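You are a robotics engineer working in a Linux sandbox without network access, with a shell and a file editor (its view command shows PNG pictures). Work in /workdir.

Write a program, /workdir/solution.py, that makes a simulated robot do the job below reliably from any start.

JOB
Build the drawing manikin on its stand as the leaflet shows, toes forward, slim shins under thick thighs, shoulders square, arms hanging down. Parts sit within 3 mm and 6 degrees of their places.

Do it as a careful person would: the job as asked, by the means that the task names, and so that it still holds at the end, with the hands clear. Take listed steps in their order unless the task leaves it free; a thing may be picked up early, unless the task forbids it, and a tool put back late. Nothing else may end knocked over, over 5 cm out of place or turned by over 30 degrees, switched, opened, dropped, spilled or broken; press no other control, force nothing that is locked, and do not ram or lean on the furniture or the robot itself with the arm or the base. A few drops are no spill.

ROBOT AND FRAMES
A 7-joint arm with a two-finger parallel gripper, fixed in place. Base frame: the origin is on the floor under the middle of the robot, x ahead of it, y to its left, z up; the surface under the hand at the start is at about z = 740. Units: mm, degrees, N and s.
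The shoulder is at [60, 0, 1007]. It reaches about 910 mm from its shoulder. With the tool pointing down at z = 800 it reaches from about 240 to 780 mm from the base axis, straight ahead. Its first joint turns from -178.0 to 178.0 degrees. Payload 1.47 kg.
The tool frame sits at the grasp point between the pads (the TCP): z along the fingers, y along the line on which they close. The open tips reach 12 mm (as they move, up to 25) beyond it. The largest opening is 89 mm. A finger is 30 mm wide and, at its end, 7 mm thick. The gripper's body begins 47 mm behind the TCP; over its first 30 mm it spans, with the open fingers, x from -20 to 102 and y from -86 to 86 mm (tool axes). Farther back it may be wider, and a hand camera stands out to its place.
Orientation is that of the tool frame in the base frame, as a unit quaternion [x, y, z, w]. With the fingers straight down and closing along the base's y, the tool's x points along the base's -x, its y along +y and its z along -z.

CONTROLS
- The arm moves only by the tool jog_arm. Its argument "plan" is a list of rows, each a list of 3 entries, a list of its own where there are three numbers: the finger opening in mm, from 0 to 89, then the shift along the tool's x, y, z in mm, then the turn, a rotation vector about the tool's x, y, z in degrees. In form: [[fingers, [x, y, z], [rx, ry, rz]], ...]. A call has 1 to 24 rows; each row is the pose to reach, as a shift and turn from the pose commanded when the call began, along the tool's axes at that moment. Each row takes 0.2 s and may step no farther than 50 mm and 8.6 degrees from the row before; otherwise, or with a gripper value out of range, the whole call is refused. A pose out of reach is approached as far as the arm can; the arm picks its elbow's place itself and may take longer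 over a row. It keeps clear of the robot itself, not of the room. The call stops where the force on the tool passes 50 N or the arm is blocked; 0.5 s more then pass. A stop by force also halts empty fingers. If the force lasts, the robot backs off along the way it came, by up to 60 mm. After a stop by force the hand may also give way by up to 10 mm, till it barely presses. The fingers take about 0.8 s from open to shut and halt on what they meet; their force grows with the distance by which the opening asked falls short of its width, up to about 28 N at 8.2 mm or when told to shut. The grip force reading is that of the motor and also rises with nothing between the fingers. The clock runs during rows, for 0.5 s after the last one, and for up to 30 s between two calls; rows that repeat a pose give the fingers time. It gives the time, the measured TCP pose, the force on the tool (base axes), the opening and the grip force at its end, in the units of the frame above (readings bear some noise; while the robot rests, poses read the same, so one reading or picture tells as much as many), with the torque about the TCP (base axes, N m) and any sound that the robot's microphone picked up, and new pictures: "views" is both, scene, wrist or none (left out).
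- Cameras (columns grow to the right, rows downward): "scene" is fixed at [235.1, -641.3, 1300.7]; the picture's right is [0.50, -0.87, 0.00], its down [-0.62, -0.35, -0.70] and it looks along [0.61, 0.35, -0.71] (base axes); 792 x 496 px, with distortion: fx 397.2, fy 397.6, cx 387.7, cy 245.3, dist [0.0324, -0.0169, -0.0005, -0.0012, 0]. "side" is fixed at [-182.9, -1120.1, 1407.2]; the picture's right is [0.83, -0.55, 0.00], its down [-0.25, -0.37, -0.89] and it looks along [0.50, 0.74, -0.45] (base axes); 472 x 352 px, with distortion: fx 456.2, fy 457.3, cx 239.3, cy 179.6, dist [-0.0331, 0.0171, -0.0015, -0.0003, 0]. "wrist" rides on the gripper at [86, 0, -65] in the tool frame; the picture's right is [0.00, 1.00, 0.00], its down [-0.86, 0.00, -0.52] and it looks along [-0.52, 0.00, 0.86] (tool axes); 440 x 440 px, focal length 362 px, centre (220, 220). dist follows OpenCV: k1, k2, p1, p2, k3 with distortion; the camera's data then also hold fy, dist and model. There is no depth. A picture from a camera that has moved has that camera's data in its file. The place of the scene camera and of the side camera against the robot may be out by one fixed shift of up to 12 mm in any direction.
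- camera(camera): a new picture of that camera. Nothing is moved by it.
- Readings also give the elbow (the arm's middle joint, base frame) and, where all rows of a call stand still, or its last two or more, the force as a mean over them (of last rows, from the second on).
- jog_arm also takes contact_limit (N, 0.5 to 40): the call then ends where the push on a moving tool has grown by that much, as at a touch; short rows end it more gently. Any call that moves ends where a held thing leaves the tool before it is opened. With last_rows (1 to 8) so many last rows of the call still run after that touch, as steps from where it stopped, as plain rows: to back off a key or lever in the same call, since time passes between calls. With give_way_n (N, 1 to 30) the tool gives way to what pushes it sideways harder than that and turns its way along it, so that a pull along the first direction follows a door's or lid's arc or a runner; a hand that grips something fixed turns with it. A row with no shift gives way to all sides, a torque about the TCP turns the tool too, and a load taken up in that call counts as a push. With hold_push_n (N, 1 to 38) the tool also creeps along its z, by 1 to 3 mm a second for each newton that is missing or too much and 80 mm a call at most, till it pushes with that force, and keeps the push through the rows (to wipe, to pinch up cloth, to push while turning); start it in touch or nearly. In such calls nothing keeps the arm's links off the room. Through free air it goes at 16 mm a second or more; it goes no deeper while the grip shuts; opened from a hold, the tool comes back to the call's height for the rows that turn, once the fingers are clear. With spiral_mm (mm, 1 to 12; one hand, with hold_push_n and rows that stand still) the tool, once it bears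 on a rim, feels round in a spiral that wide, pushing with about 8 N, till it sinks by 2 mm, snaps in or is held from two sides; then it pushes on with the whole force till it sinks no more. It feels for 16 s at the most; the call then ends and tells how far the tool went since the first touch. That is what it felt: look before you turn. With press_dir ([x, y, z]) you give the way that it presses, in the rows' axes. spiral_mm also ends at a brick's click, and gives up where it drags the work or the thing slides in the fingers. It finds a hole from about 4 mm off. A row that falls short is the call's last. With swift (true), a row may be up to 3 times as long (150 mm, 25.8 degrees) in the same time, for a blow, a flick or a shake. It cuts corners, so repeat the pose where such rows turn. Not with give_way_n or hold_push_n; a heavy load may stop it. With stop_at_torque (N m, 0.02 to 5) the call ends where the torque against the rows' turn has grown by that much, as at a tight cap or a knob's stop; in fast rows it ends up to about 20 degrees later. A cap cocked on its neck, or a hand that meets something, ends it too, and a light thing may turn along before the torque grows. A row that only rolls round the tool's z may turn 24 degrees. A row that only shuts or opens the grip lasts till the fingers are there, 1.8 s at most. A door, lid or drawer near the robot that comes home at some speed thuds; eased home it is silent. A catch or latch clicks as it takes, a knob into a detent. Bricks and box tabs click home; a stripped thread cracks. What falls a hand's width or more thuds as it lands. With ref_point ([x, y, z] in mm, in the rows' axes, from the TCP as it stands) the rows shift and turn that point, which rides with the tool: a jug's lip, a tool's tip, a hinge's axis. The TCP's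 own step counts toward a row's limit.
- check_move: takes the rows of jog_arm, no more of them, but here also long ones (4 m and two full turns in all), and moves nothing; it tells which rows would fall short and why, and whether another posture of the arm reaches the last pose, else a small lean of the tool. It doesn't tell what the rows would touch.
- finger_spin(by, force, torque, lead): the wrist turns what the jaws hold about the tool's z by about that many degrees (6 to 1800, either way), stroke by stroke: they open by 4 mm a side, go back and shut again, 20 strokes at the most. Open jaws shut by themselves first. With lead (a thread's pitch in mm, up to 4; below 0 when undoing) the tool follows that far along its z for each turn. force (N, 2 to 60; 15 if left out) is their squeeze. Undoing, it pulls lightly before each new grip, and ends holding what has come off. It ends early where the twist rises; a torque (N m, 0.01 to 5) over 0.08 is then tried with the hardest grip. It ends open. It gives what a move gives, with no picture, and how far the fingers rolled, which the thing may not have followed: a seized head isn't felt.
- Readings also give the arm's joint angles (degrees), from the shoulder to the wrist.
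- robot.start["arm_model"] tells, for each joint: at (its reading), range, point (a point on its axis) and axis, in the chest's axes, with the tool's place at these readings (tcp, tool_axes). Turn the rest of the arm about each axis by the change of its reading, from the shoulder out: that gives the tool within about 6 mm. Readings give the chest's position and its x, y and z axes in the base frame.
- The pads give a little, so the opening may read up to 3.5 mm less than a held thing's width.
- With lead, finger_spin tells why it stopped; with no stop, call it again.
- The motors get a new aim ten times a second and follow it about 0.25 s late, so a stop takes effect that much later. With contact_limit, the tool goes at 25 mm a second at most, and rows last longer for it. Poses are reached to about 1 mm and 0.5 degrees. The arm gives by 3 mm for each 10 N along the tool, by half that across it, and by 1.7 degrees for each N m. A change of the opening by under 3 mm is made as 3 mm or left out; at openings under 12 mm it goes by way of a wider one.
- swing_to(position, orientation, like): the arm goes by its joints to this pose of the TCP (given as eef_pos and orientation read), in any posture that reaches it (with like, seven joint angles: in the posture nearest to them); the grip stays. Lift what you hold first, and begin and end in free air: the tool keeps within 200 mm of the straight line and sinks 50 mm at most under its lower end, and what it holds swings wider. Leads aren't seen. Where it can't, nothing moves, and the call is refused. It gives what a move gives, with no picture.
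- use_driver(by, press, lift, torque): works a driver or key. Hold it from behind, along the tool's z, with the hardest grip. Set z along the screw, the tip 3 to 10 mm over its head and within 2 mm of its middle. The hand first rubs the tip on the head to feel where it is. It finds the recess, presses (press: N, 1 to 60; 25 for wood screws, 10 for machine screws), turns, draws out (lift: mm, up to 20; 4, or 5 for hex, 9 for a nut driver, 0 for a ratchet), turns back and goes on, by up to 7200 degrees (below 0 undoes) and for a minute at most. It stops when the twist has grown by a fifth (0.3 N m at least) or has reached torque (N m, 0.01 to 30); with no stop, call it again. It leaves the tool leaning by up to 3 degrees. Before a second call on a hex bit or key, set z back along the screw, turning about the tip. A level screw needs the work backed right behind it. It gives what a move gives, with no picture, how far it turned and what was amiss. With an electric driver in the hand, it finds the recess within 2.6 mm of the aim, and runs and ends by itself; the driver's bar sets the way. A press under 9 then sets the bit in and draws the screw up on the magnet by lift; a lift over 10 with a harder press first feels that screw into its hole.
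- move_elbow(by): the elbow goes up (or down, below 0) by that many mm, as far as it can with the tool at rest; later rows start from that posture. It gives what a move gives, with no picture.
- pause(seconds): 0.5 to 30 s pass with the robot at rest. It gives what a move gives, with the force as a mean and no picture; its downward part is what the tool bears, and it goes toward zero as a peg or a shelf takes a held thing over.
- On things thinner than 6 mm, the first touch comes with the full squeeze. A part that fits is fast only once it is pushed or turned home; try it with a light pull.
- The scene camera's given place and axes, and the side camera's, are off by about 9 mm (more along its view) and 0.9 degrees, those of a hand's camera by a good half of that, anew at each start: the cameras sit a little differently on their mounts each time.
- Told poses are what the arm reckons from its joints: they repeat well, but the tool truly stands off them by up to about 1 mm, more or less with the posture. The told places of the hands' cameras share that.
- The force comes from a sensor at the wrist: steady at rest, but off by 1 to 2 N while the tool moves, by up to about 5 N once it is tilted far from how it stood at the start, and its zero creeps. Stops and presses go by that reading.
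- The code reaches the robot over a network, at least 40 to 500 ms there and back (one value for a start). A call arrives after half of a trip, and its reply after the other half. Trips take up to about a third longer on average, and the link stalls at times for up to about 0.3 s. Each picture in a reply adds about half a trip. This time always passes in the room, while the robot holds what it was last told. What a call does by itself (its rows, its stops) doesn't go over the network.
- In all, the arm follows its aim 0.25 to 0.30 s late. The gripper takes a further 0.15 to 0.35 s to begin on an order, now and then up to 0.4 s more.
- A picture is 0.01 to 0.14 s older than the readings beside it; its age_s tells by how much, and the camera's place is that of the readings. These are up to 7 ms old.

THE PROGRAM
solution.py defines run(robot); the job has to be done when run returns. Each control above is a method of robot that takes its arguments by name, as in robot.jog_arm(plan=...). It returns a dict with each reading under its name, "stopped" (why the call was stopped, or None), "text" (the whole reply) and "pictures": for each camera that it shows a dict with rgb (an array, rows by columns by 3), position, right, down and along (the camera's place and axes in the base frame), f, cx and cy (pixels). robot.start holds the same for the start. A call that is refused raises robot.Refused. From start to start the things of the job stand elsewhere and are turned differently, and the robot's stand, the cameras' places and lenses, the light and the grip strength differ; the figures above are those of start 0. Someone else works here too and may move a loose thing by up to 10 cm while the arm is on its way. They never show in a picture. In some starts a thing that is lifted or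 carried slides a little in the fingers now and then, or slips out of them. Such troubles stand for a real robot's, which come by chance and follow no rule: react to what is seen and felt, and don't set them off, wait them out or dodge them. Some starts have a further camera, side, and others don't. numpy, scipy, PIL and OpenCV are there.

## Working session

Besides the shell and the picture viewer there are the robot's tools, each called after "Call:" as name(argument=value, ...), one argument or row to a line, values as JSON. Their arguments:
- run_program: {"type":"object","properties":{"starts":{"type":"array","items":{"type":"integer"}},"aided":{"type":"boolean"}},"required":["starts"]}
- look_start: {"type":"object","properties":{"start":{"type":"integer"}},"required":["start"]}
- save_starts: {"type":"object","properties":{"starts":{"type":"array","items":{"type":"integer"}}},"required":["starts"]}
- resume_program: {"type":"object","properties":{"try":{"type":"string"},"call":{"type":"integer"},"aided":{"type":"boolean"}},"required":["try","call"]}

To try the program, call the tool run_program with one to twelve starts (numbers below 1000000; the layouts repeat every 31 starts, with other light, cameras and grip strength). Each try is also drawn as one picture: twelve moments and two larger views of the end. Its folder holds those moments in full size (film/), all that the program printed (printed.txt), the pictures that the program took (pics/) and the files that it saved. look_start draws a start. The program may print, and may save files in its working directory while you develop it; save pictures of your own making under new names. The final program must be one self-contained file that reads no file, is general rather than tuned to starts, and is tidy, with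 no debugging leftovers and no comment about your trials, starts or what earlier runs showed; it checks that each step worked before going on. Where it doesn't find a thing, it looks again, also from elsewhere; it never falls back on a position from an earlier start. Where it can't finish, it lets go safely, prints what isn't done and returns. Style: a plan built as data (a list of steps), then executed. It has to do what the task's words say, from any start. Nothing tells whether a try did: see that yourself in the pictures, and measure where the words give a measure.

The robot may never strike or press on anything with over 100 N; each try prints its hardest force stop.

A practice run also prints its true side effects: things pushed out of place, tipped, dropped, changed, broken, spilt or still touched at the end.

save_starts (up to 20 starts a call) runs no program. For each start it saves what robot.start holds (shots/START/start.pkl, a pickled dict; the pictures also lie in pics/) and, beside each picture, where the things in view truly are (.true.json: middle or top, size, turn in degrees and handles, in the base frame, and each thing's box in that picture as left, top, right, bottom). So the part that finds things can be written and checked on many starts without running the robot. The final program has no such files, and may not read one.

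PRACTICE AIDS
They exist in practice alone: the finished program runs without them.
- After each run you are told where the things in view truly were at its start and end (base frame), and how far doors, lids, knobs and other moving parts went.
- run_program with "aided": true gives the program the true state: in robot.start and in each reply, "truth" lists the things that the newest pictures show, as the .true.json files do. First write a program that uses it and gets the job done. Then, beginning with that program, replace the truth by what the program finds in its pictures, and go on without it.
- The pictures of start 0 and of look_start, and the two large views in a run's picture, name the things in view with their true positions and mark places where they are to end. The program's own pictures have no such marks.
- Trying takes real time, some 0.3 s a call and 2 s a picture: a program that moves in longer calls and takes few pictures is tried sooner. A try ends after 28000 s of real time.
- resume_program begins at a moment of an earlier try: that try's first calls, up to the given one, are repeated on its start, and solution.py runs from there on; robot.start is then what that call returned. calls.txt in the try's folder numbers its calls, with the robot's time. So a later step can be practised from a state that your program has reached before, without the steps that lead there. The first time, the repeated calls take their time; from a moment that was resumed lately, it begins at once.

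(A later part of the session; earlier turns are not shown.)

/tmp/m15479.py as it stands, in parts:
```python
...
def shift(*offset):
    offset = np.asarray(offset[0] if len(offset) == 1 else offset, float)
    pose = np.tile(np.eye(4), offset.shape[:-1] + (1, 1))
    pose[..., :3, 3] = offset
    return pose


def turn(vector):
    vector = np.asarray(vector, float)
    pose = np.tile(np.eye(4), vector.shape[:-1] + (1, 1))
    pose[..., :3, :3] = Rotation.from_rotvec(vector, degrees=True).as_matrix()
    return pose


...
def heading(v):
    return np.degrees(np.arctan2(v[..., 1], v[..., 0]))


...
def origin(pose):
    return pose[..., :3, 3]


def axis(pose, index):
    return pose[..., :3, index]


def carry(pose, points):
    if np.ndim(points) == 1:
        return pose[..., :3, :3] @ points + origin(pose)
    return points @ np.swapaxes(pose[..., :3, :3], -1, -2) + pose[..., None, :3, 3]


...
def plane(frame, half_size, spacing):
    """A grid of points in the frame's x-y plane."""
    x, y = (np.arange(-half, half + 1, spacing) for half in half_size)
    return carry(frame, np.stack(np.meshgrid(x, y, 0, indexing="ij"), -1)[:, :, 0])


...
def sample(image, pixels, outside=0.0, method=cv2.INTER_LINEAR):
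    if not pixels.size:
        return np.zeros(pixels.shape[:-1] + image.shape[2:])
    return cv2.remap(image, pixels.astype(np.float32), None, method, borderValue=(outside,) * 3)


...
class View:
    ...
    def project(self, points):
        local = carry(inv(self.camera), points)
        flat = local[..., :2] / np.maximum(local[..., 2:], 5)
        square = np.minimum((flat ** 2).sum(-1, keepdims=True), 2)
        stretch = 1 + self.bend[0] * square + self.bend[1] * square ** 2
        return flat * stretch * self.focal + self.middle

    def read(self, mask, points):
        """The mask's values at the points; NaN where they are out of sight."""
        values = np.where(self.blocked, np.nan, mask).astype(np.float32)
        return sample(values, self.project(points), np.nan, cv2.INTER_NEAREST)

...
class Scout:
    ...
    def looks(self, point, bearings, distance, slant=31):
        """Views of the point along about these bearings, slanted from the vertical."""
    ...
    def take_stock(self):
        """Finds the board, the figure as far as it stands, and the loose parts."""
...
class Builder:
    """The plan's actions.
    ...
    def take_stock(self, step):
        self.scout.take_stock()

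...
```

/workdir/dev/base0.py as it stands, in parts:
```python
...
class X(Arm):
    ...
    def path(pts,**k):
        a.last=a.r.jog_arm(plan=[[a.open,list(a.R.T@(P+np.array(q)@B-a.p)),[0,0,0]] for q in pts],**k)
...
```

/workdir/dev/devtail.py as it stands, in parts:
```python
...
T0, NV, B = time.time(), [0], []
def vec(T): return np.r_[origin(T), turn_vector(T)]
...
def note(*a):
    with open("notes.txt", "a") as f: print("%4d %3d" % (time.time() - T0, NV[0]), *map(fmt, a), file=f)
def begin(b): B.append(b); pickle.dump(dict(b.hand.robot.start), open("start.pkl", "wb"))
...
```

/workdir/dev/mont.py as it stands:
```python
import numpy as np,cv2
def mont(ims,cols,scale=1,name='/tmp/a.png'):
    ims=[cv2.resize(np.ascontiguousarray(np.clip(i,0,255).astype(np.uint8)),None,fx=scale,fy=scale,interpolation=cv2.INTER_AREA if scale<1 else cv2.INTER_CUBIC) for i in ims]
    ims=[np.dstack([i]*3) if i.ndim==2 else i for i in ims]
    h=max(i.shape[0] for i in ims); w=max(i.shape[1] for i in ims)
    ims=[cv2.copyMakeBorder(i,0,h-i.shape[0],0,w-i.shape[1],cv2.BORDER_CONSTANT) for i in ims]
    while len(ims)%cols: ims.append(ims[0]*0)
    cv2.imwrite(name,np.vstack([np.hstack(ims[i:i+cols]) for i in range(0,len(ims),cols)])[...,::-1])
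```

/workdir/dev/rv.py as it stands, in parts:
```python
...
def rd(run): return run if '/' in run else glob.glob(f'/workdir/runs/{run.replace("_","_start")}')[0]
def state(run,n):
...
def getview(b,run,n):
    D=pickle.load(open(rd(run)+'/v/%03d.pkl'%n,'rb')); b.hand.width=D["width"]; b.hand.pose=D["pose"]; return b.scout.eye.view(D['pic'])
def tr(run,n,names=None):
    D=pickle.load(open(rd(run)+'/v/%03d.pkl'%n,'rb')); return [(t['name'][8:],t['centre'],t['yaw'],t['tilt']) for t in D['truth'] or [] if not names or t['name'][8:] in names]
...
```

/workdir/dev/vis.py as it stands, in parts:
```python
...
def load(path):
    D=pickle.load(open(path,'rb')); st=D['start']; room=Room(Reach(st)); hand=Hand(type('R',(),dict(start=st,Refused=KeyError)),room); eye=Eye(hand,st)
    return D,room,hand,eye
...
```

View /tmp/a.png

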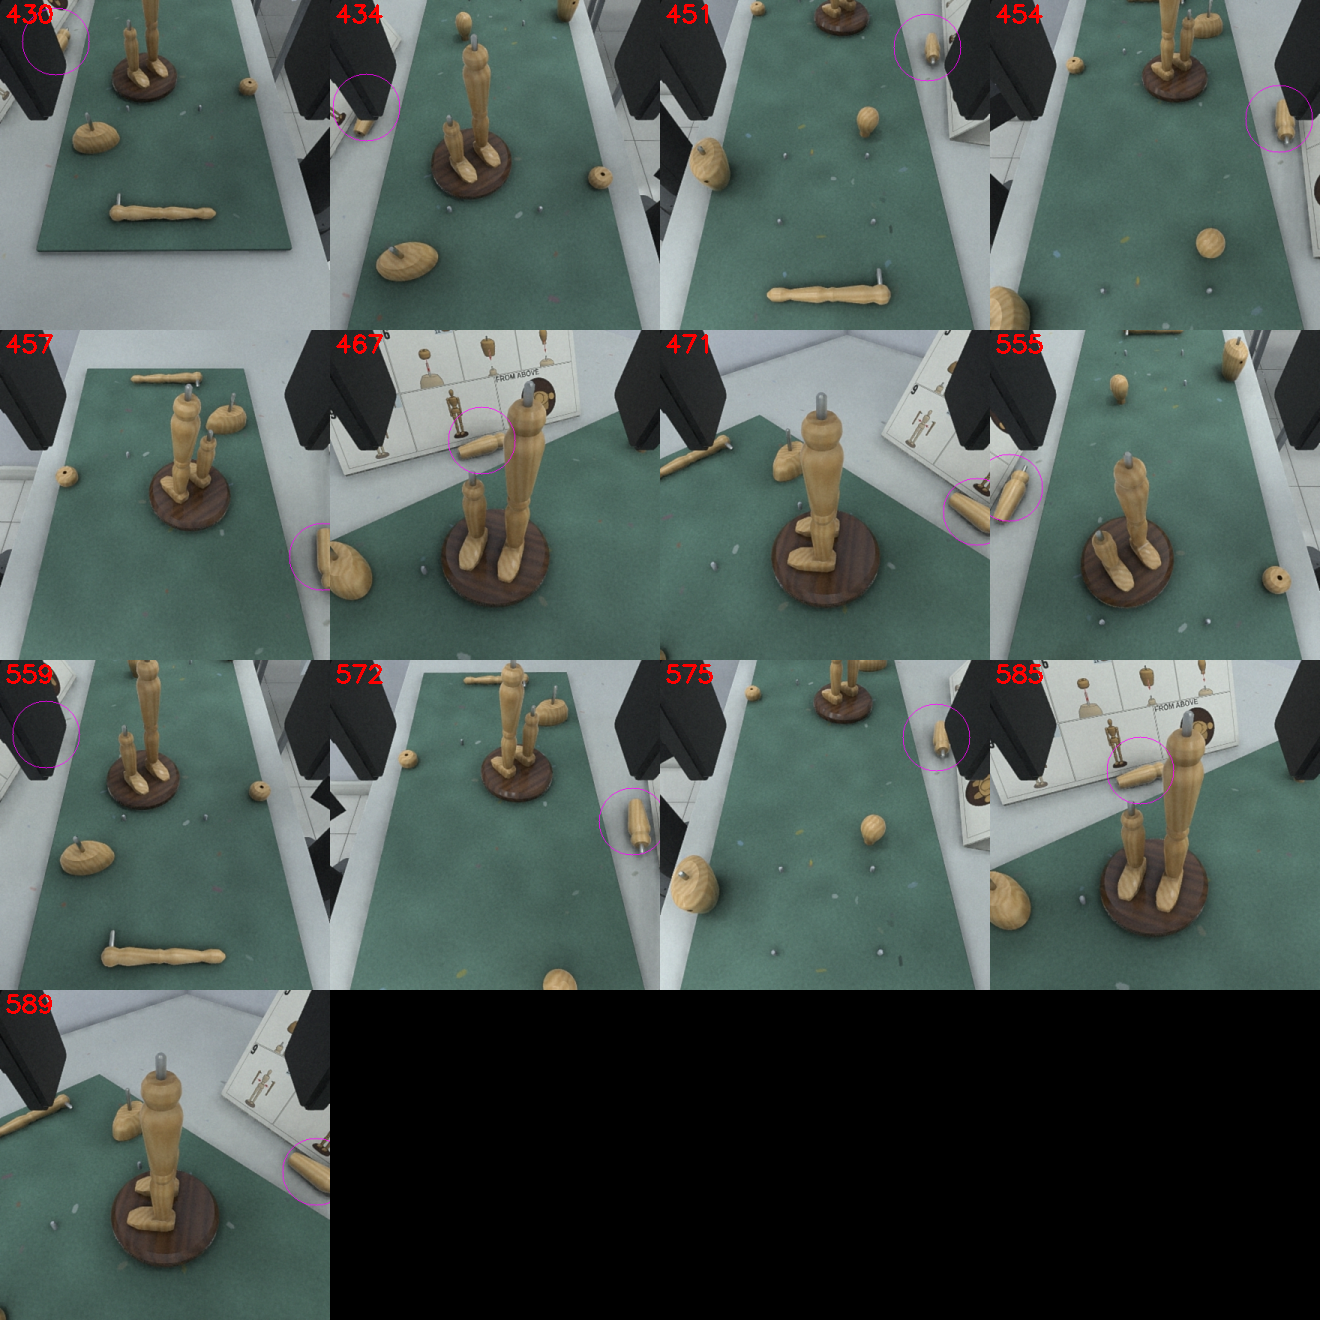

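View /tmp/b.png

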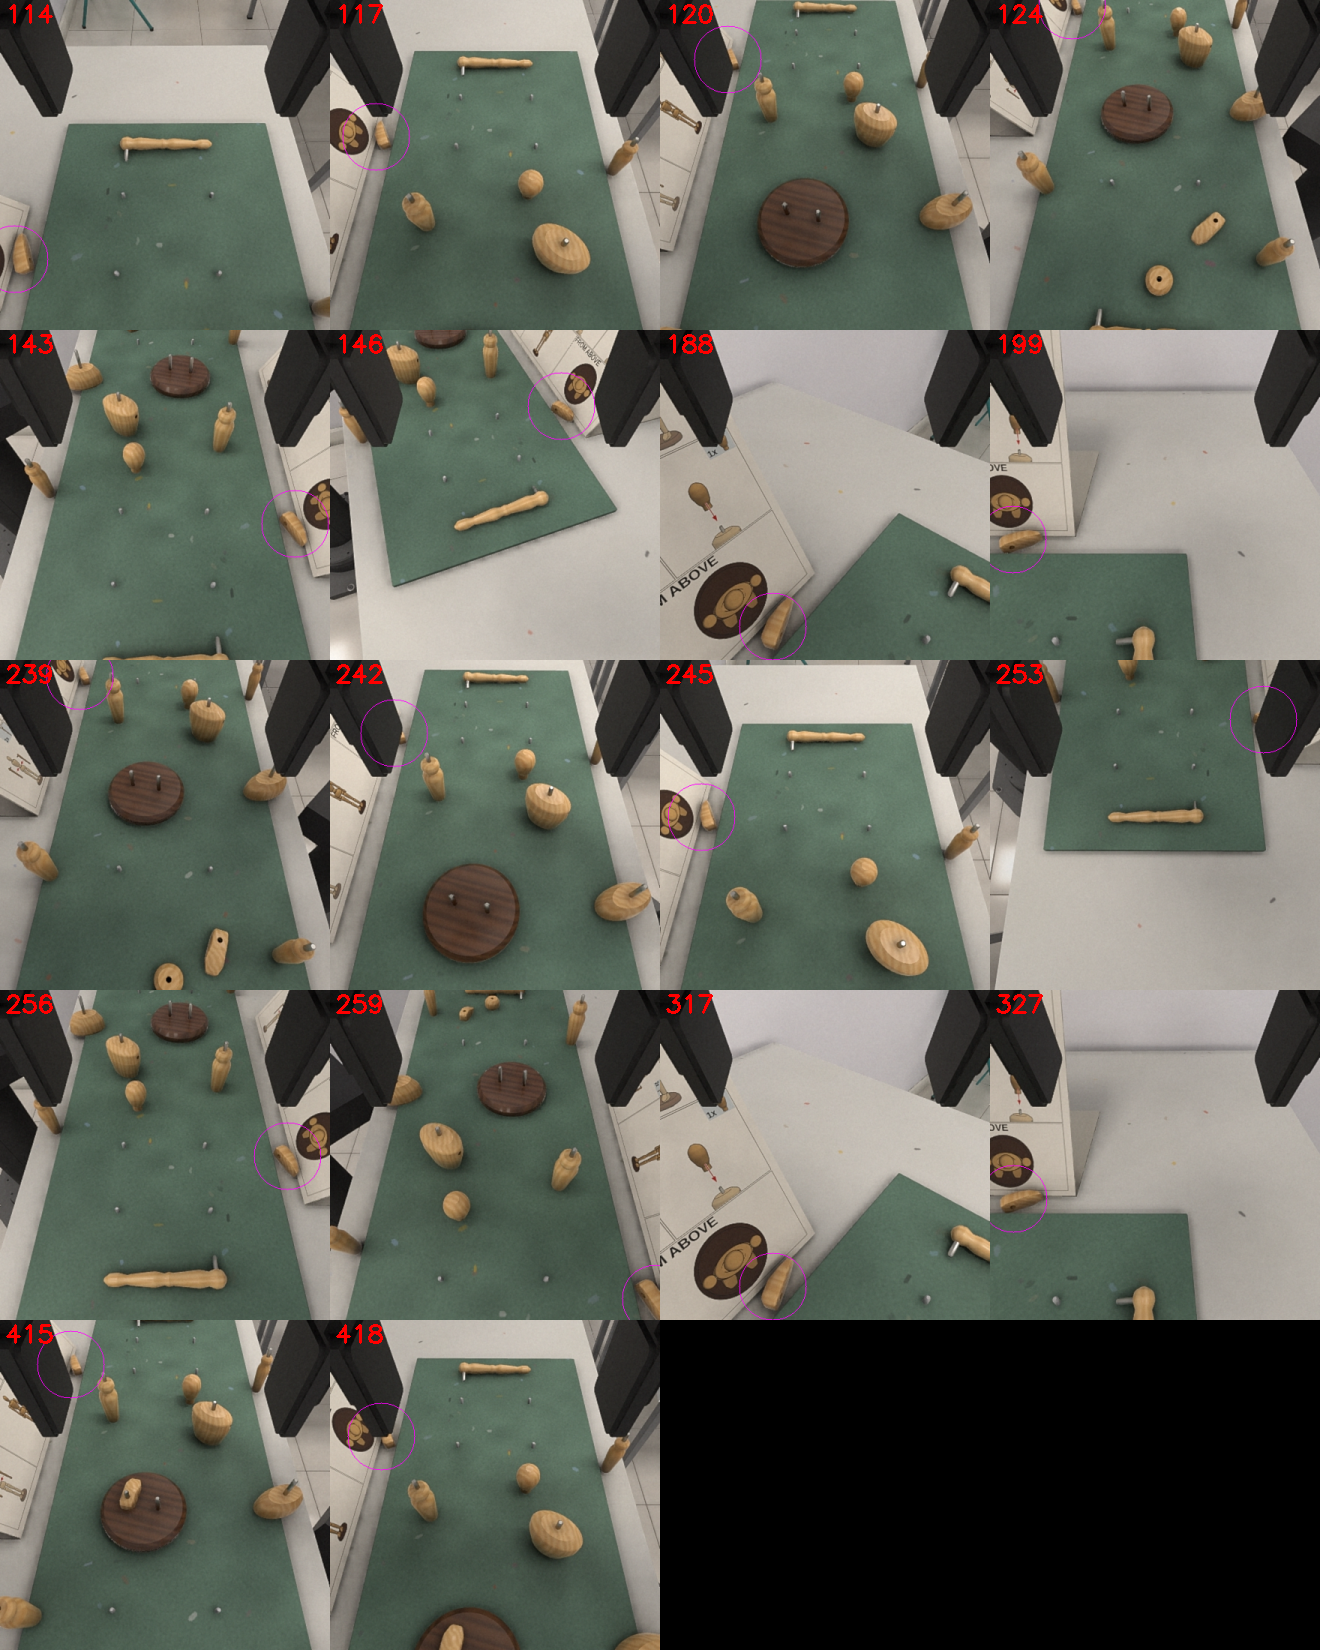

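```bash
cd /workdir; cat dev/src/4_grasps.py
```

```text
# ----------------------------------------------------------------------------- grasps

# A way to hold a shape: the tool's poses in the part's frame, one for each closing direction.
# The open tool stands askew by roll; the part rights itself as the fingers close.
Way = namedtuple("Way", "cost grip opening holds roll")
# Where the tool takes or leaves a part: its pose there, and the postures from which it
# gets there along a straight line, empty and laden.
Station = namedtuple("Station", "cost pose empty laden")
Grasp = namedtuple("Grasp", "cost thing way hold pick place goal")
NO_GRASP = Grasp(np.inf, *[None] * 6)

STAND_OFF = 42.0        # how far from its pin or hole a part is held for aiming


def costs_of(stations):
    return np.array([station.cost for station in stations])


def cheapest(grasps):
    return min(grasps, key=lambda grasp: grasp.cost, default=NO_GRASP)


def awkwardness(points):
    """A cost for places that are near the robot or far from it."""
    return np.abs(norm(points[..., :2], axis=-1) - 520) / 10


def room_to_leave(shape):
    return 4.5 if shape.name == "arm" else 8.0


def holds_of(grip, pitch, aside=0, bite=1):
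    frames = shift(grip.point) @ turns(Z, np.subtract(grip.directions, 90)) @ DOWN
    return frames @ turn(Y * pitch) @ shift(aside, 0, bite * grip.bite - finger_tip(grip.width))


@cache
def ways_to_hold(shape):
    ways = []
    for grip in shape.grips:
        for pitch, aside, bite in product(grip.pitches, grip.asides, (1, 0.7, 0.35)):
            holds, opening = holds_of(grip, pitch, aside, bite), grip.width + 10
            if box_distance(folded(carry(inv(holds[0]), shape.cloud)), gripper_boxes(opening)) > 2:
                cost = grip.cost + abs(aside) + 25 * (1 - bite) + 6 * (pitch < 0)
                pivot = shift(carry(inv(holds[0]), np.array(grip.point)))
                rolls = [0] if shape.round or abs(pitch) > 30 else [0, 9, -9, 18, -18]
                for roll in rolls:
                    askew = about(pivot, turn(X * roll))
                    ways.append(Way(cost + 6 * abs(roll), grip, opening, holds, askew))
                ways.append(Way(cost + 45, grip, grip.width + 4.5, holds, np.eye(4)))
    return ways


class Planner:
    """Chooses how to hold a part so that the arm can both take it and bring it to its goal."""

    def __init__(self, room):
        self.room, self.reach = room, room.reach

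    def hover(self, poses, opening):
        """Where the empty hand stands before it goes straight to the poses."""
        back = poses @ shift(-55 * Z)
        up = Z - axis(poses, 1) * axis(poses, 1)[:, 2:]
        lift = np.maximum(CLEAR - self.room.floor_space(back, opening), 15)
        return shift(up * lift[:, None]) @ back

    def stations(self, poses, width, opening, obstacles, line):
        """The stations at the poses, which the laden hand leaves or enters along line.

        Coming from the side, the inner finger may just brush the waist.
        """
        room, reach, line = self.room, self.reach, np.broadcast_to(line, (len(poses), 3))
        brush = 3 if norm(line[0, :2]) > 20 else 0
        stations = [Station(np.inf, pose, None, None) for pose in poses]
        gaps = np.minimum(room.gripper_space(poses, opening, obstacles) + brush,
                          5 * room.floor_space(poses, width) - 8)
        numbers = np.flatnonzero(gaps > 1)
        joints = reach.solve(poses[numbers])
        numbers, joints = (rows[np.isfinite(joints[:, 0])] for rows in (numbers, joints))
        if not len(numbers):
            return stations
        gaps = np.minimum(gaps[numbers], room.arm_space(joints, obstacles) - 5)
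        poses, costs, ends = poses[numbers], reach.strain(joints), []
        to_hover = origin(self.hover(poses, opening) - poses)
        for way_out, fingers in ((to_hover, opening), (line[numbers], width)):
            posture = joints
            for share in (0.25, 0.55, 1):
                posture = reach.follow(shift(share * way_out) @ poses, posture)
                gaps = np.minimum(gaps, room.space(posture, fingers, obstacles) + brush)
            ends.append(posture)
        for number, cost, gap, empty, laden in zip(numbers, costs, gaps, *ends):
            if gap > 1:
                stations[number] = Station(cost + 90 / gap, stations[number].pose, empty, laden)
        return stations

    def best(self, thing, goals, line, costs=0):
        """The cheapest grasp that brings the thing along line to one of the goals.

        The fingers had best point down; where the line is level, they must end up level.
        """
        shape, obstacles, options = thing.shape, self.room.obstacles(but=[thing]), []
        for way in ways_to_hold(shape):
            poses = thing.pose @ way.holds @ way.roll
            picks = way.cost + angle(axis(poses, 2), -Z) ** 2 / 100
            picks[self.room.floor_space(poses, way.grip.width) < 1.8] = np.inf
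            slants = angle(axis(goals @ way.holds[:, None], 2), -Z)
            places = costs + (slants ** 2 / 100 if line[2] > 20
                              else np.where(np.abs(slants - 90) < 7, 0, np.inf))
            options.append(((picks + places.min(1)).min(), way, poses, picks, places))
        best = NO_GRASP
        for least, way, poses, pick_costs, place_costs in sorted(options, key=lambda o: o[0]):
            if least + 12 >= best.cost:
                break
            width = way.grip.width
            picks = self.stations(poses, width, way.opening, obstacles, CLEAR * Z)
            pick_costs = pick_costs + costs_of(picks)
            for i in np.argsort(pick_costs)[:1 if shape.round else None]:
                totals = pick_costs[i] + place_costs[i]
                if totals.min() >= best.cost:
                    continue
                totals[self.room.floor_space(goals @ way.holds[i], width) < 1.8] = np.inf
                worth = np.flatnonzero(totals < min(best.cost, totals.min() + 80))
                if len(worth):
                    places = self.stations(goals[worth] @ way.holds[i], width,
                                           width + room_to_leave(shape), obstacles, line)
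                    cost, j, place = min(zip(totals[worth] + costs_of(places), worth, places))
                    if cost < best.cost:
                        best = Grasp(cost, thing, way, way.holds[i], picks[i], place, goals[j])
        return best

    def arm_costs(self, figures, step):
        """The costs of bringing an arm to the figures, held from its back or from its front."""
        grips = SHAPES["arm"].grips[:2]
        spine = carry(figures[0], np.outer(range(0, 360, 10), Z))
        obstacles, goals = np.vstack([self.room.fixed, spine]), figures @ placed(step)
        line, width = axis(goals, 0) * (step.depth + STAND_OFF), grips[0].width
        costs = [[costs_of(self.stations(goals @ hold, width, width, obstacles, line))
                  for hold in holds_of(grip, 90)] for grip in grips]
        return np.minimum(costs, 100).mean(0)

    def stand_turn(self, stand):
        """By how much to turn the stand so that the hand can bring both arms from the side."""
        degrees = np.arange(-100, 101, 5)
        figures = stand.pose @ turns(Z, degrees)
        left, right = (self.arm_costs(figures, step) for step in PLAN if step.action == "hang")
        costs = gaussian_filter1d(left + right[::-1], 1.2)
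        costs = costs.min(0) + 0.1 * costs.max(0) + np.abs(degrees) / 10 + 5 * (degrees != 0)
        return degrees[2:-2][costs[2:-2].argmin()]

    def twist(self, stand, degrees):
        """A grasp of the stand's pins with which the wrist can turn it that far."""
        obstacles = self.room.obstacles(but=[stand])
        poses = stand.pose @ turns(Z, np.linspace(0, degrees, 6))
        ways = sorted(ways_to_hold(stand.shape), key=lambda way: way.cost + 99 * way.holds[0, 2, 2])
        for way in ways:
            for hold in way.holds:
                stops = self.stations(poses @ hold, way.grip.width, way.opening, obstacles, 30 * Z)
                if (costs_of(stops).max() < np.inf
                        and np.abs(np.diff([stop.laden for stop in stops], axis=0)).max() < 45):
                    return Grasp(0, stand, way, hold, stops[0], stops[-1], poses[-1])
        raise Trouble("the stand can't be turned")

    def mounted_grasp(self, thing):
        """The cheapest grasp of a mounted part, to set it right.

        An arm is best taken between its front and its back: that brings it plumb for sure.
        """
        obstacles, goal = self.room.obstacles(but=[thing]), self.room.stand.pose @ thing.home
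        line, best = axis(goal, 0) * 30 if thing.is_arm() else Z, NO_GRASP
        for way in sorted(ways_to_hold(thing.shape), key=lambda way: way.cost):
            if way.cost < best.cost:
                poses = thing.pose @ way.holds
                picks = self.stations(poses, way.grip.width, way.opening, obstacles, line)
                for hold, pick in zip(way.holds, picks):
                    cost = way.cost + pick.cost + angle(axis(pick.pose, 2), -Z) / 3
                    cost += 150 * thing.is_arm() * abs(axis(hold, 1) @ X)
                    if cost < best.cost:
                        best = Grasp(cost, thing, way, hold, pick, pick, goal)
        if best is NO_GRASP:
            raise Trouble(f"the {thing.shape.name} is out of the hand's reach")
        return best

    def parking(self, thing, up, flip=False):
        """Poses on free spots of the board for a part that lay with up on top, and their costs.

        The part had best stand; an arm had best lie with its pin down, on the same side or,
        to flip, on the other. Chance decides between equals, so that a part laid down twice
        does not lie the same.
        """
        room, shape = self.room, thing.shape
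        wanted = (-Y if flip == (up[1] > 0) else Y) if thing.is_arm() else Z
        radius = norm(shape.points - shape.centre, axis=1).max()
        spots = plane(room.board, BOARD_SIZE / 2 - radius - 10, 25).reshape(-1, 3)
        gaps = KDTree(room.obstacles()[:, :2]).query(spots[:, :2])[0]
        gaps = np.minimum(gaps, norm(spots - origin(room.stand.pose), axis=1) - 110)
        spot_costs = 2 * np.maximum(radius + 50 - gaps, 0) + awkwardness(spots)
        rests, goals, costs = [up, *shape.rests, *shape.tipped], [], []
        for _ in range(2):
            spot = spots[spot_costs.argmin()]
            for rest, yaw, drop in product(rests, range(0, 360, 45), (0, 9, 18)):
                goals.append(shape.resting(rest, yaw, *spot[:2], spot[2] + drop))
                costs.append(spot_costs.min() + 3 * drop + 300 * (1 - wanted @ rest) ** 2
                             + 150 * thing.is_arm() * max(-rest[0], 0))
            spot_costs[norm(spots - spot, axis=1) < 120] = np.inf
        return np.array(goals), costs + RANDOM.uniform(0, 15, len(costs))

    def park(self, thing, flip=False):
        goals, costs = self.parking(thing, thing.up(), flip)
        return self.best(thing, goals, CLEAR * Z, costs)

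    def nudge(self, thing):
        """Two stations between which the shut fingers push a part to where it has more room."""
        room, centre, cloud = self.room, thing.centre(), carry(thing.pose, thing.shape.cloud)
        others, options = room.obstacles(but=[thing]), []
        tools = turns(Z, range(0, 360, 30))[:, None] @ DOWN @ turns(Y, (0, 20, -20, 45, -45))
        tools = tools.reshape(-1, 4, 4) @ shift(-finger_tip(0) * Z)
        for way in carry(turns(Z, range(0, 360, 30)), X):
            gaps = KDTree(others).query(cloud + np.multiply.outer((0, 12, 25, 45), [way]))[0].min(1)
            end = centre + 45 * way
            if gaps.min() < min(gaps[0], 6) - 2 or room.floor(end) > room.floor(centre):
                continue
            in_line = cloud[np.abs((cloud - centre) @ np.cross(way, Z)) < 15]
            poses = shift(centre + way * (((in_line - centre) @ way).min() - 18)) @ tools
            poses = shifts(Z, 3.5 - room.floor_space(poses, 0)) @ poses
            too_high = carry(poses, corners(gripper_boxes(0)[:1]))[..., 2].min(1) > centre[2] + 2
            starts = self.stations(poses, 0, 0, np.vstack([others, cloud]), 30 * Z)
            stops = self.stations(shift(55 * way) @ poses, 0, 0, others, 30 * Z)
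            costs = (costs_of(starts) + costs_of(stops) + angle(axis(poses, 2), -Z) ** 2 / 100
                     + 2 * awkwardness(end) - min(gaps[-1], 40) + RANDOM.uniform(0, 15))
            costs[too_high] = np.inf
            options += [(cost, start, stop) for cost, start, stop in zip(costs, starts, stops)
                        if cost < np.inf and np.abs(start.laden - stop.laden).max() < 45]
        if not options:
            raise Trouble(f"the {thing.shape.name} is out of the hand's reach")
        return min(options, key=lambda option: option[0])[1:]

    def next_grasp(self, figure, step, later, patience):
        """The grasp that mounts the step's part or, failing that, one that makes it easier.

        later lists the steps that are still to come; patience is the highest cost of a
        grasp that is taken without more ado. Also tells which of the two it is. Where there
        is neither, the grasp names the part but has no way to hold it.
        """
        loose = self.room.loose()
        things = [thing for thing in loose if thing.shape.name == step.part]
        if not things:
            raise Trouble(f"no {step.part} is to be seen")
        fallen = [thing for thing in loose if norm((thing.centre() - origin(figure))[:2]) < 60]
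        if fallen and fallen[0] not in things:
            parked = self.park(fallen[0])
            if parked is not NO_GRASP:
                return parked, False
        things = [thing for thing in things if thing in fallen] or things
        goals = figure @ placed(step) @ turns(Z, SHAPES[step.part].symmetry)
        line, flip = Z * max(step.depth + STAND_OFF, CLEAR - step.place[2]), False
        if step.action == "hang":
            line = axis(goals[0], 0) * (step.depth + STAND_OFF)
            sides = [step] + [other for other in later if other.action == "hang"]
            costs = [self.arm_costs(figure[None], side)[:, 0] for side in sides]
            things = min(permutations(things), key=lambda arms: sum(
                cost[int(arm.up()[1] > 0)] for cost, arm in zip(costs, arms)))[:1]
            flip = costs[0][int(things[0].up()[1] > 0)] > min(99, costs[0].min() + 30)
        direct = cheapest(self.best(thing, goals, line) for thing in things)
        if direct.cost < patience:
            return direct, True
        parked = cheapest(self.park(thing, flip) for thing in things)
        if direct.cost < parked.cost + 60:
            return direct, True
        if parked is NO_GRASP:
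            parked = cheapest(self.park(neighbour) for neighbour in loose
                              if 0 < norm(neighbour.centre() - things[0].centre()) < 130)
        return parked._replace(thing=parked.thing or things[0]), False
```

```bash
cd /workdir; python - <<'E'
import json,glob,numpy as np
seen={}
for f in sorted(glob.glob('shots/*/pics/*scene*.true.json')+glob.glob('shots/*/pics/*side*.true.json')):
    s=f.split('/')[1]; j=json.load(open(f))
    things=j if isinstance(j,list) else j.get('things',j)
    d=seen.setdefault(s,{})
    for t in things:
        if 'leaflet' in t['name'] or 'board' in t['name']: d[t['name']]=t
first=True
for s,d in sorted(seen.items(),key=lambda x:int(x[0])):
    if len(d)==2:
        L,B=d['manikin leaflet'],d['manikin work board']
        if first: print(L,B); first=False
        k=[k for k in L if 'turn' in k][0]
        a=np.radians(B[k]); v=np.array(L['middle'])-B['middle']
        print(s, np.round([v[0]*np.cos(a)+v[1]*np.sin(a), -v[0]*np.sin(a)+v[1]*np.cos(a), v[2]]), round(L[k]-B[k],1), L['size'])
E
cat dev/devtail.py | head -150; cat dev/resume.py | head -60; cat dev/build.py
```

```text
{'name': 'manikin leaflet', 'centre': [764.0, -80.0, 873.0], 'size': [420.0, 193.0, 265.0], 'yaw': -80.0, 'tilt': 0, 'foot_top_z': [740.0, 1005.0], 'box': [237, 76, 373, 199]} {'name': 'manikin work board', 'centre': [441.0, -123.0, 750.0], 'size': [880.0, 320.0, 20.0], 'yaw': -89.0, 'tilt': 0, 'foot_top_z': [740.0, 760.0], 'box': [118, 139, 380, 303]}


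import pickle, time, os, sys, traceback
np.set_printoptions(precision=2, suppress=True, linewidth=220)
T0, NV, B = time.time(), [0], []
def vec(T): return np.r_[origin(T), turn_vector(T)]
def fmt(x):
    if isinstance(x, (float, np.floating)): return "%.2f" % x
    if isinstance(x, (list, tuple)): return "(" + " ".join(map(fmt, x)) + ")"
    return str(x)
def note(*a):
    with open("notes.txt", "a") as f: print("%4d %3d" % (time.time() - T0, NV[0]), *map(fmt, a), file=f)
def begin(b): B.append(b); pickle.dump(dict(b.hand.robot.start), open("start.pkl", "wb"))
def log_view(s, reply):
    NV[0] += 1; h, e, r = s.hand, s.eye, s.room
    names = {id(t): n for n, t in s.parts.items()}
    d = dict(gripped=h.gripped, aim=h.aim, opening=h.opening, pic=reply["pictures"]["wrist"], truth=reply.get("truth"), pose=h.pose, joints=h.joints, width=h.width, error=e.error, white=e.white, vividness=e.vividness, board=r.board, studs=r.studs,
             things=[(t.shape.name, t.pose, t.home, names.get(id(t)), bool(h.load and h.load[0] is t)) for t in r.things])
    os.makedirs("v", exist_ok=True); pickle.dump(d, open("v/%03d.pkl" % NV[0], "wb"))
_read0 = Hand._read
def _read1(self, reply):
    if reply.get("stopped"):
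        with open("stops.txt", "a") as f: print("%4d %3d" % (time.time() - T0, NV[0]), np.round(reply["eef_pos"]), reply["gripper_width"], np.round(reply["ft_force"], 1), reply["stopped"], file=f)
    if "sound" in reply.get("text", "").lower() or "thud" in reply.get("text", ""):
        with open("stops.txt", "a") as f: print("%4d %3d" % (time.time() - T0, NV[0]), "SOUND", [l for l in reply["text"].splitlines() if "thud" in l or "sound" in l.lower()], file=f)
    return _read0(self, reply)
Hand._read = _read1
# usage: python resume.py RUN VIEW body.py  -> builds solution.py that restores the state logged at VIEW; prints the call number
import sys,glob,pickle,base64,zlib,os,subprocess
run,n=sys.argv[1],int(sys.argv[2]); d=glob.glob(f'/workdir/runs/{run.replace("_","_start")}')[0]
st=pickle.load(open(d+'/start.pkl','rb')); D=pickle.load(open(d+'/v/%03d.pkl'%n,'rb'))
import numpy as np
st={k:v for k,v in st.items() if k not in('truth','text')}; st['pictures']={'wrist':dict(st['pictures']['wrist'],rgb=np.zeros((440,440,3),np.uint8))}
D.pop('pic'); D.pop('truth')
blob=base64.b64encode(zlib.compress(pickle.dumps((st,D)))).decode()
tail=f'''
import base64, zlib
def restore(robot):
    st, D = pickle.loads(zlib.decompress(base64.b64decode("{blob}")))
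    robot.start = st
    b = Builder(robot); r, h, s = b.room, b.hand, b.scout; e = s.eye; begin(b)
    r.set_board(D['board']); r.studs = D['studs']; e.error, e.white, e.vividness = D['error'], D['white'], D['vividness']; P = {{}}
    h.aim = None; h.rest(); h.opening = D.get('opening', min(h.width, 89))
    if D.get('aim') is not None: h.aim = D['aim']
    for name, pose, home, step, held in D['things']:
        t = Thing(SHAPES[name], pose); t.home = home; r.things.append(t)
        if step: P[step] = t
        if held: h.load = Load(t, inv(h.pose) @ t.pose); h.gripped = D['gripped']; h.opening = 0
    s.parts = {{p.name: P[p.name] for p in PLAN if p.name in P}}; r.stand = P.get('stand'); s.sweeps, s.calibrated = 1, True; b.done = {{"free hand", "overview", "stand", "upright"}}
    return b
'''+open(sys.argv[3]).read()
open('/tmp/tail.py','w').write(tail); subprocess.run([sys.executable,'/workdir/dev/build.py','/tmp/tail.py'])
cams=[l.split()[0] for l in open(d+'/calls.txt') if l.strip().endswith('camera')]
print('try',os.path.basename(d),'call',cams[n-1])
import os,sys,re
src=''.join(open('/workdir/dev/src/'+f).read() for f in sorted(os.listdir('/workdir/dev/src')) if f.endswith('.py'))
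if 'final' in sys.argv: src=''.join(l for l in src.splitlines(True) if not l.rstrip().endswith('#D'))
else: src='import os; os.environ["OMP_NUM_THREADS"]=os.environ["OPENBLAS_NUM_THREADS"]="1"\n'*0+src+open('/workdir/dev/devtail.py').read()+(open(sys.argv[1]).read() if len(sys.argv)>1 else '')
compile(src,'s','exec'); open('/workdir/solution.py','w').write(src); print(len(src.splitlines()),'lines')Traceback (most recent call last):
  File "<stdin>", line 14, in <module>
IndexError: list index out of range
```

```bash
cd /workdir; python - <<'E'
import json,glob,numpy as np
seen={}
for f in sorted(glob.glob('shots/*/pics/*scene*.true.json')+glob.glob('shots/*/pics/*side*.true.json')):
    s=f.split('/')[1]; j=json.load(open(f))
    things=j if isinstance(j,list) else j.get('things',j)
    d=seen.setdefault(s,{})
    for t in things:
        if 'leaflet' in t['name'] or 'board' in t['name']: d[t['name']]=t
rows=[]
for s,d in sorted(seen.items(),key=lambda x:int(x[0])):
    if len(d)==2:
        L,B=d['manikin leaflet'],d['manikin work board']
        a=np.radians(B['yaw']); v=np.array(L['centre'])-B['centre']
        rows.append([int(s),v[0]*np.cos(a)+v[1]*np.sin(a), -v[0]*np.sin(a)+v[1]*np.cos(a), v[2], L['yaw']-B['yaw'],*L['size']])
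np.set_printoptions(suppress=True,linewidth=200); rows=np.array(rows); print(len(rows)); print(np.round(rows[:14])); print(rows.min(0),rows.max(0))
E
cat dev/rv.py; cat dev/rep.py; ls runs | tail -30 | tr '\n' ' '; df -h /workdir | tail -1; nproc
```

```text
22
[[   0.  -37.  324.  123.    9.  420.  193.  265.]
 [   9.  -46.  318.  123.    1.  420.  193.  265.]
 [  10.  -21.  319.  123.   -8.  420.  193.  265.]
 [  12.  -26.  327.  123.    0.  420.  193.  265.]
 [  17.   -1.  315.  123.    0.  420.  193.  265.]
 [  29.  -16.  327.  123.  -11.  420.  193.  265.]
 [  31.  -37.  324.  123.    9.  420.  193.  265.]
 [  40.  -46.  318.  123.    1.  420.  193.  265.]
 [5000.  -46.  318.  123.    1.  420.  193.  265.]
 [5002.   45.  331.  123.   -6.  420.  193.  265.]
 [5003.  -26.  327.  123.    0.  420.  193.  265.]
 [5013.   47.  319.  123.   11.  420.  193.  265.]
 [5014.  -77.  286.  123.    2.  420.  193.  265.]
 [5019.   68.  295.  123.    1.  420.  193.  265.]]
[  0.         -77.07463915 286.37824638 123.         -11.         420.         193.         265.        ] [5056.         102.         330.9259736  123.          11.         420.         193.         265.       ]
from vis import *
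import vis,glob
def fmt(x):
    if isinstance(x, (float, np.floating)): return "%.2f" % x
    if isinstance(x, (list, tuple)): return "(" + " ".join(map(fmt, x)) + ")"
    return str(x)
vis.note=lambda *a:print(*map(fmt,a)); vis.vec=vec=lambda T:np.r_[origin(T),turn_vector(T)]
def rd(run): return run if '/' in run else glob.glob(f'/workdir/runs/{run.replace("_","_start")}')[0]
def state(run,n):
    d=rd(run); st=pickle.load(open(d+'/start.pkl','rb')); D=pickle.load(open(d+'/v/%03d.pkl'%n,'rb'))
    b=Builder(type('R',(),dict(start=st,Refused=KeyError))); r,h,s=b.room,b.hand,b.scout; e=s.eye
    r.set_board(D['board']); r.studs=D['studs']; e.error,e.white,e.vividness=D['error'],D['white'],D['vividness']; h.pose=h.aim=D['pose']; h.joints=D['joints']; h.width=D['width']; P={}
    for name,pose,home,step,held in D['things']:
        t=Thing(SHAPES[name],pose); t.home=home; r.things.append(t)
        if step: P[step]=t
        if held: h.load=Load(t,inv(h.pose)@t.pose); h.gripped=D.get("gripped",h.load[1])
    s.parts={p.name:P[p.name] for p in PLAN if p.name in P}; r.stand=P.get('stand'); b.truth=D['truth']
    return b,e.view(D['pic'])
def getview(b,run,n):
    D=pickle.load(open(rd(run)+'/v/%03d.pkl'%n,'rb')); b.hand.width=D["width"]; b.hand.pose=D["pose"]; return b.scout.eye.view(D['pic'])
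def tr(run,n,names=None):
    D=pickle.load(open(rd(run)+'/v/%03d.pkl'%n,'rb')); return [(t['name'][8:],t['centre'],t['yaw'],t['tilt']) for t in D['truth'] or [] if not names or t['name'][8:] in names]
if __name__=='__main__':
    ims=[]
    for n in map(int,sys.argv[2:]):
        b,v=state(sys.argv[1],n); im=np.ascontiguousarray(draw(b.scout.eye,v,b.room.things,S=2 if len(sys.argv)<7 else 1)); cv2.putText(im,str(n),(5,20),0,.7,(255,0,0),2); ims.append(im)
    mont(ims,2 if len(ims)<5 else 4)
def rep(f,*pairs):
    f='/workdir/dev/src/'+[n for n in __import__('os').listdir('/workdir/dev/src') if n.startswith(str(f))][0]
    s=open(f).read()
    for a,b in zip(pairs[::2],pairs[1::2]):
        assert s.count(a)==1,(f,s.count(a),a); s=s.replace(a,b)
    open(f,'w').write(s)
def between(f,a,b,new):
    f='/workdir/dev/src/'+[n for n in __import__('os').listdir('/workdir/dev/src') if n.startswith(str(f))][0]
    s=open(f).read(); assert s.count(a)==1,(s.count(a),a); i=s.index(a); j=s.index(b,i+1) if b else len(s)
    open(f,'w').write(s[:i]+new+s[j:])
048_start136 048_start137 048_start138 048_start139 048_start140 048_start141 049_start131 049_start137 049_start142 049_start143 049_start144 049_start145 049_start146 049_start147 049_start148 049_start149 049_start150 049_start151 050_start152 050_start153 050_start154 050_start155 050_start156 050_start157 050_start158 050_start159 050_start160 050_start161 050_start162 050_start163 /dev/vda        252G   15G   67G  19% /
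2
```

```bash
cd /workdir/dev; cat vis.py | head -40; cat > tmp/l1.py <<'E'
import sys; sys.path.insert(0,'/workdir/dev')
from rv import *
run=sys.argv[1]
n=len(glob.glob(rd(run)+'/v/*.pkl'))
b,_=state(run,30)
L=None
for i in range(1,n+1):
    t=tr(run,i,['leaflet'])
    if t: L=t[0]; break
print(L, vec(inv(b.room.board)@shift(L[1])@turn(Z*L[2])))
F=shift(L[1][0],L[1][1],740)@turn(Z*L[2])@shift(0,-96.5,0)
views=[]
for i in range(1,min(n,120)+1):
    v=getview(b,run,i)
    P=plane(F@turn(X*70)@shift(0,140,0),(210,140),10)
    share=np.isfinite(v.read(np.ones(v.blocked.shape),P)).mean()
    front=carry(inv(F@turn(X*70)),origin(v.camera))
    if share>0.25 and front[2]>150: views.append((share,i,v,front))
views.sort(key=lambda x:-x[0]); print([(round(s,2),i,np.round(f)) for s,i,v,f in views[:8]])
pickle.dump((F,[v for _,_,v,_ in views]),open('/tmp/lv.pkl','wb'))
ims=[]
for s,i,v,f in views[:6]:
    P=plane(F@turn(X*70)@shift(0,140,0),(250,170),1)
    ims.append(np.ascontiguousarray(np.uint8(np.clip(sample(v.rgb,v.project(P)),0,255)).transpose(1,0,2)[::-1]))
mont(ims,3)
E
python build.py >/dev/null; python tmp/l1.py 049_142; grep -n "def mont" -A6 vis.py mont.py
```

```text
import sys,time,pickle,os
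src=''.join(open('/workdir/dev/src/'+f).read() for f in sorted(os.listdir('/workdir/dev/src')) if f[0] in '123456')
for a,b in getattr(sys,'PATCH',[]): assert a in src,a; src=src.replace(a,b)
open(f'/tmp/m{os.getpid()}.py','w').write(src); exec(compile(src,f'/tmp/m{os.getpid()}.py','exec'))
from mont import mont
np.set_printoptions(precision=2,suppress=True,linewidth=200)
def load(path):
    D=pickle.load(open(path,'rb')); st=D['start']; room=Room(Reach(st)); hand=Hand(type('R',(),dict(start=st,Refused=KeyError)),room); eye=Eye(hand,st)
    return D,room,hand,eye
def truths(L):
    T={}
    for l in L:
        for t in l['truth'] or []: T[tuple(t['centre'])]=dict(t,name=t['name'][8:])
    return list(T.values())
def draw(eye,view,things,S=2,reach=3,box=None):
    im=cv2.resize(np.clip(view.rgb,0,255).astype(np.uint8),None,fx=S,fy=S,interpolation=cv2.INTER_CUBIC)
    c,_=cv2.findContours(cv2.resize(np.uint8(view.blocked),None,fx=S,fy=S,interpolation=cv2.INTER_NEAREST),cv2.RETR_LIST,cv2.CHAIN_APPROX_NONE); cv2.drawContours(im,c,-1,(0,120,255),1); P=[]
    for t,o in eye._outlines(view,things,eye._others(view,things)):
        e=eye._edges(view,o,reach); P.append(o.pixels)
        for p,m in zip(o.pixels,e): cv2.circle(im,tuple(np.int32((p+.5)*S)),1 if S>2 else 0,(0,255,255) if abs(m)<1.3 else (255,0,255) if np.isfinite(m) else (255,0,0),-1)
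    if box and P:
        c=(np.vstack(P).min(0)+np.vstack(P).max(0))/2*S; im=cv2.getRectSubPix(im,(box,box),tuple(c))
    return im[::-1,::-1]
('leaflet', [639.0, 508.0, 873.0], -46.0, 0) [-29.08 321.94 124.     0.     0.    -2.5 ]
[]
mont.py:2:def mont(ims,cols,scale=1,name='/tmp/a.png'):
mont.py-3-    ims=[cv2.resize(np.ascontiguousarray(np.clip(i,0,255).astype(np.uint8)),None,fx=scale,fy=scale,interpolation=cv2.INTER_AREA if scale<1 else cv2.INTER_CUBIC) for i in ims]
mont.py-4-    ims=[np.dstack([i]*3) if i.ndim==2 else i for i in ims]
mont.py-5-    h=max(i.shape[0] for i in ims); w=max(i.shape[1] for i in ims)
mont.py-6-    ims=[cv2.copyMakeBorder(i,0,h-i.shape[0],0,w-i.shape[1],cv2.BORDER_CONSTANT) for i in ims]
mont.py-7-    while len(ims)%cols: ims.append(ims[0]*0)
mont.py-8-    cv2.imwrite(name,np.vstack([np.hstack(ims[i:i+cols]) for i in range(0,len(ims),cols)])[...,::-1])Traceback (most recent call last):
  File "/workdir/dev/tmp/l1.py", line 25, in <module>
    mont(ims,3)
    ~~~~^^^^^^^
  File "/workdir/dev/mont.py", line 5, in mont
    h=max(i.shape[0] for i in ims); w=max(i.shape[1] for i in ims)
ValueError: max() iterable argument is empty
```

Call:
save_starts(
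  starts=[153,163],
)

```text
shots/153: start.pkl, pics/000_scene.true.json, pics/000_wrist.true.json, pics/000_side.true.json
shots/163: start.pkl, pics/000_scene.true.json, pics/000_wrist.true.json, pics/000_side.true.json
```

```bash
cd /workdir/dev; cat > /tmp/t_look.py <<'E'

def run(robot):
    b = Builder(robot); begin(b); s, r = b.scout, b.room
    s.take_stock()
    note("LEAF", NV[0])
    point = carry(r.board, np.array([0, 225, 50]))
    s.looks(point, heading(axis(r.board, 1)) + np.array([-35, 0, 35]), 380, 50)
    note("LEAF end", NV[0])
E
python build.py /tmp/t_look.py
```

```text
2150 lines
```

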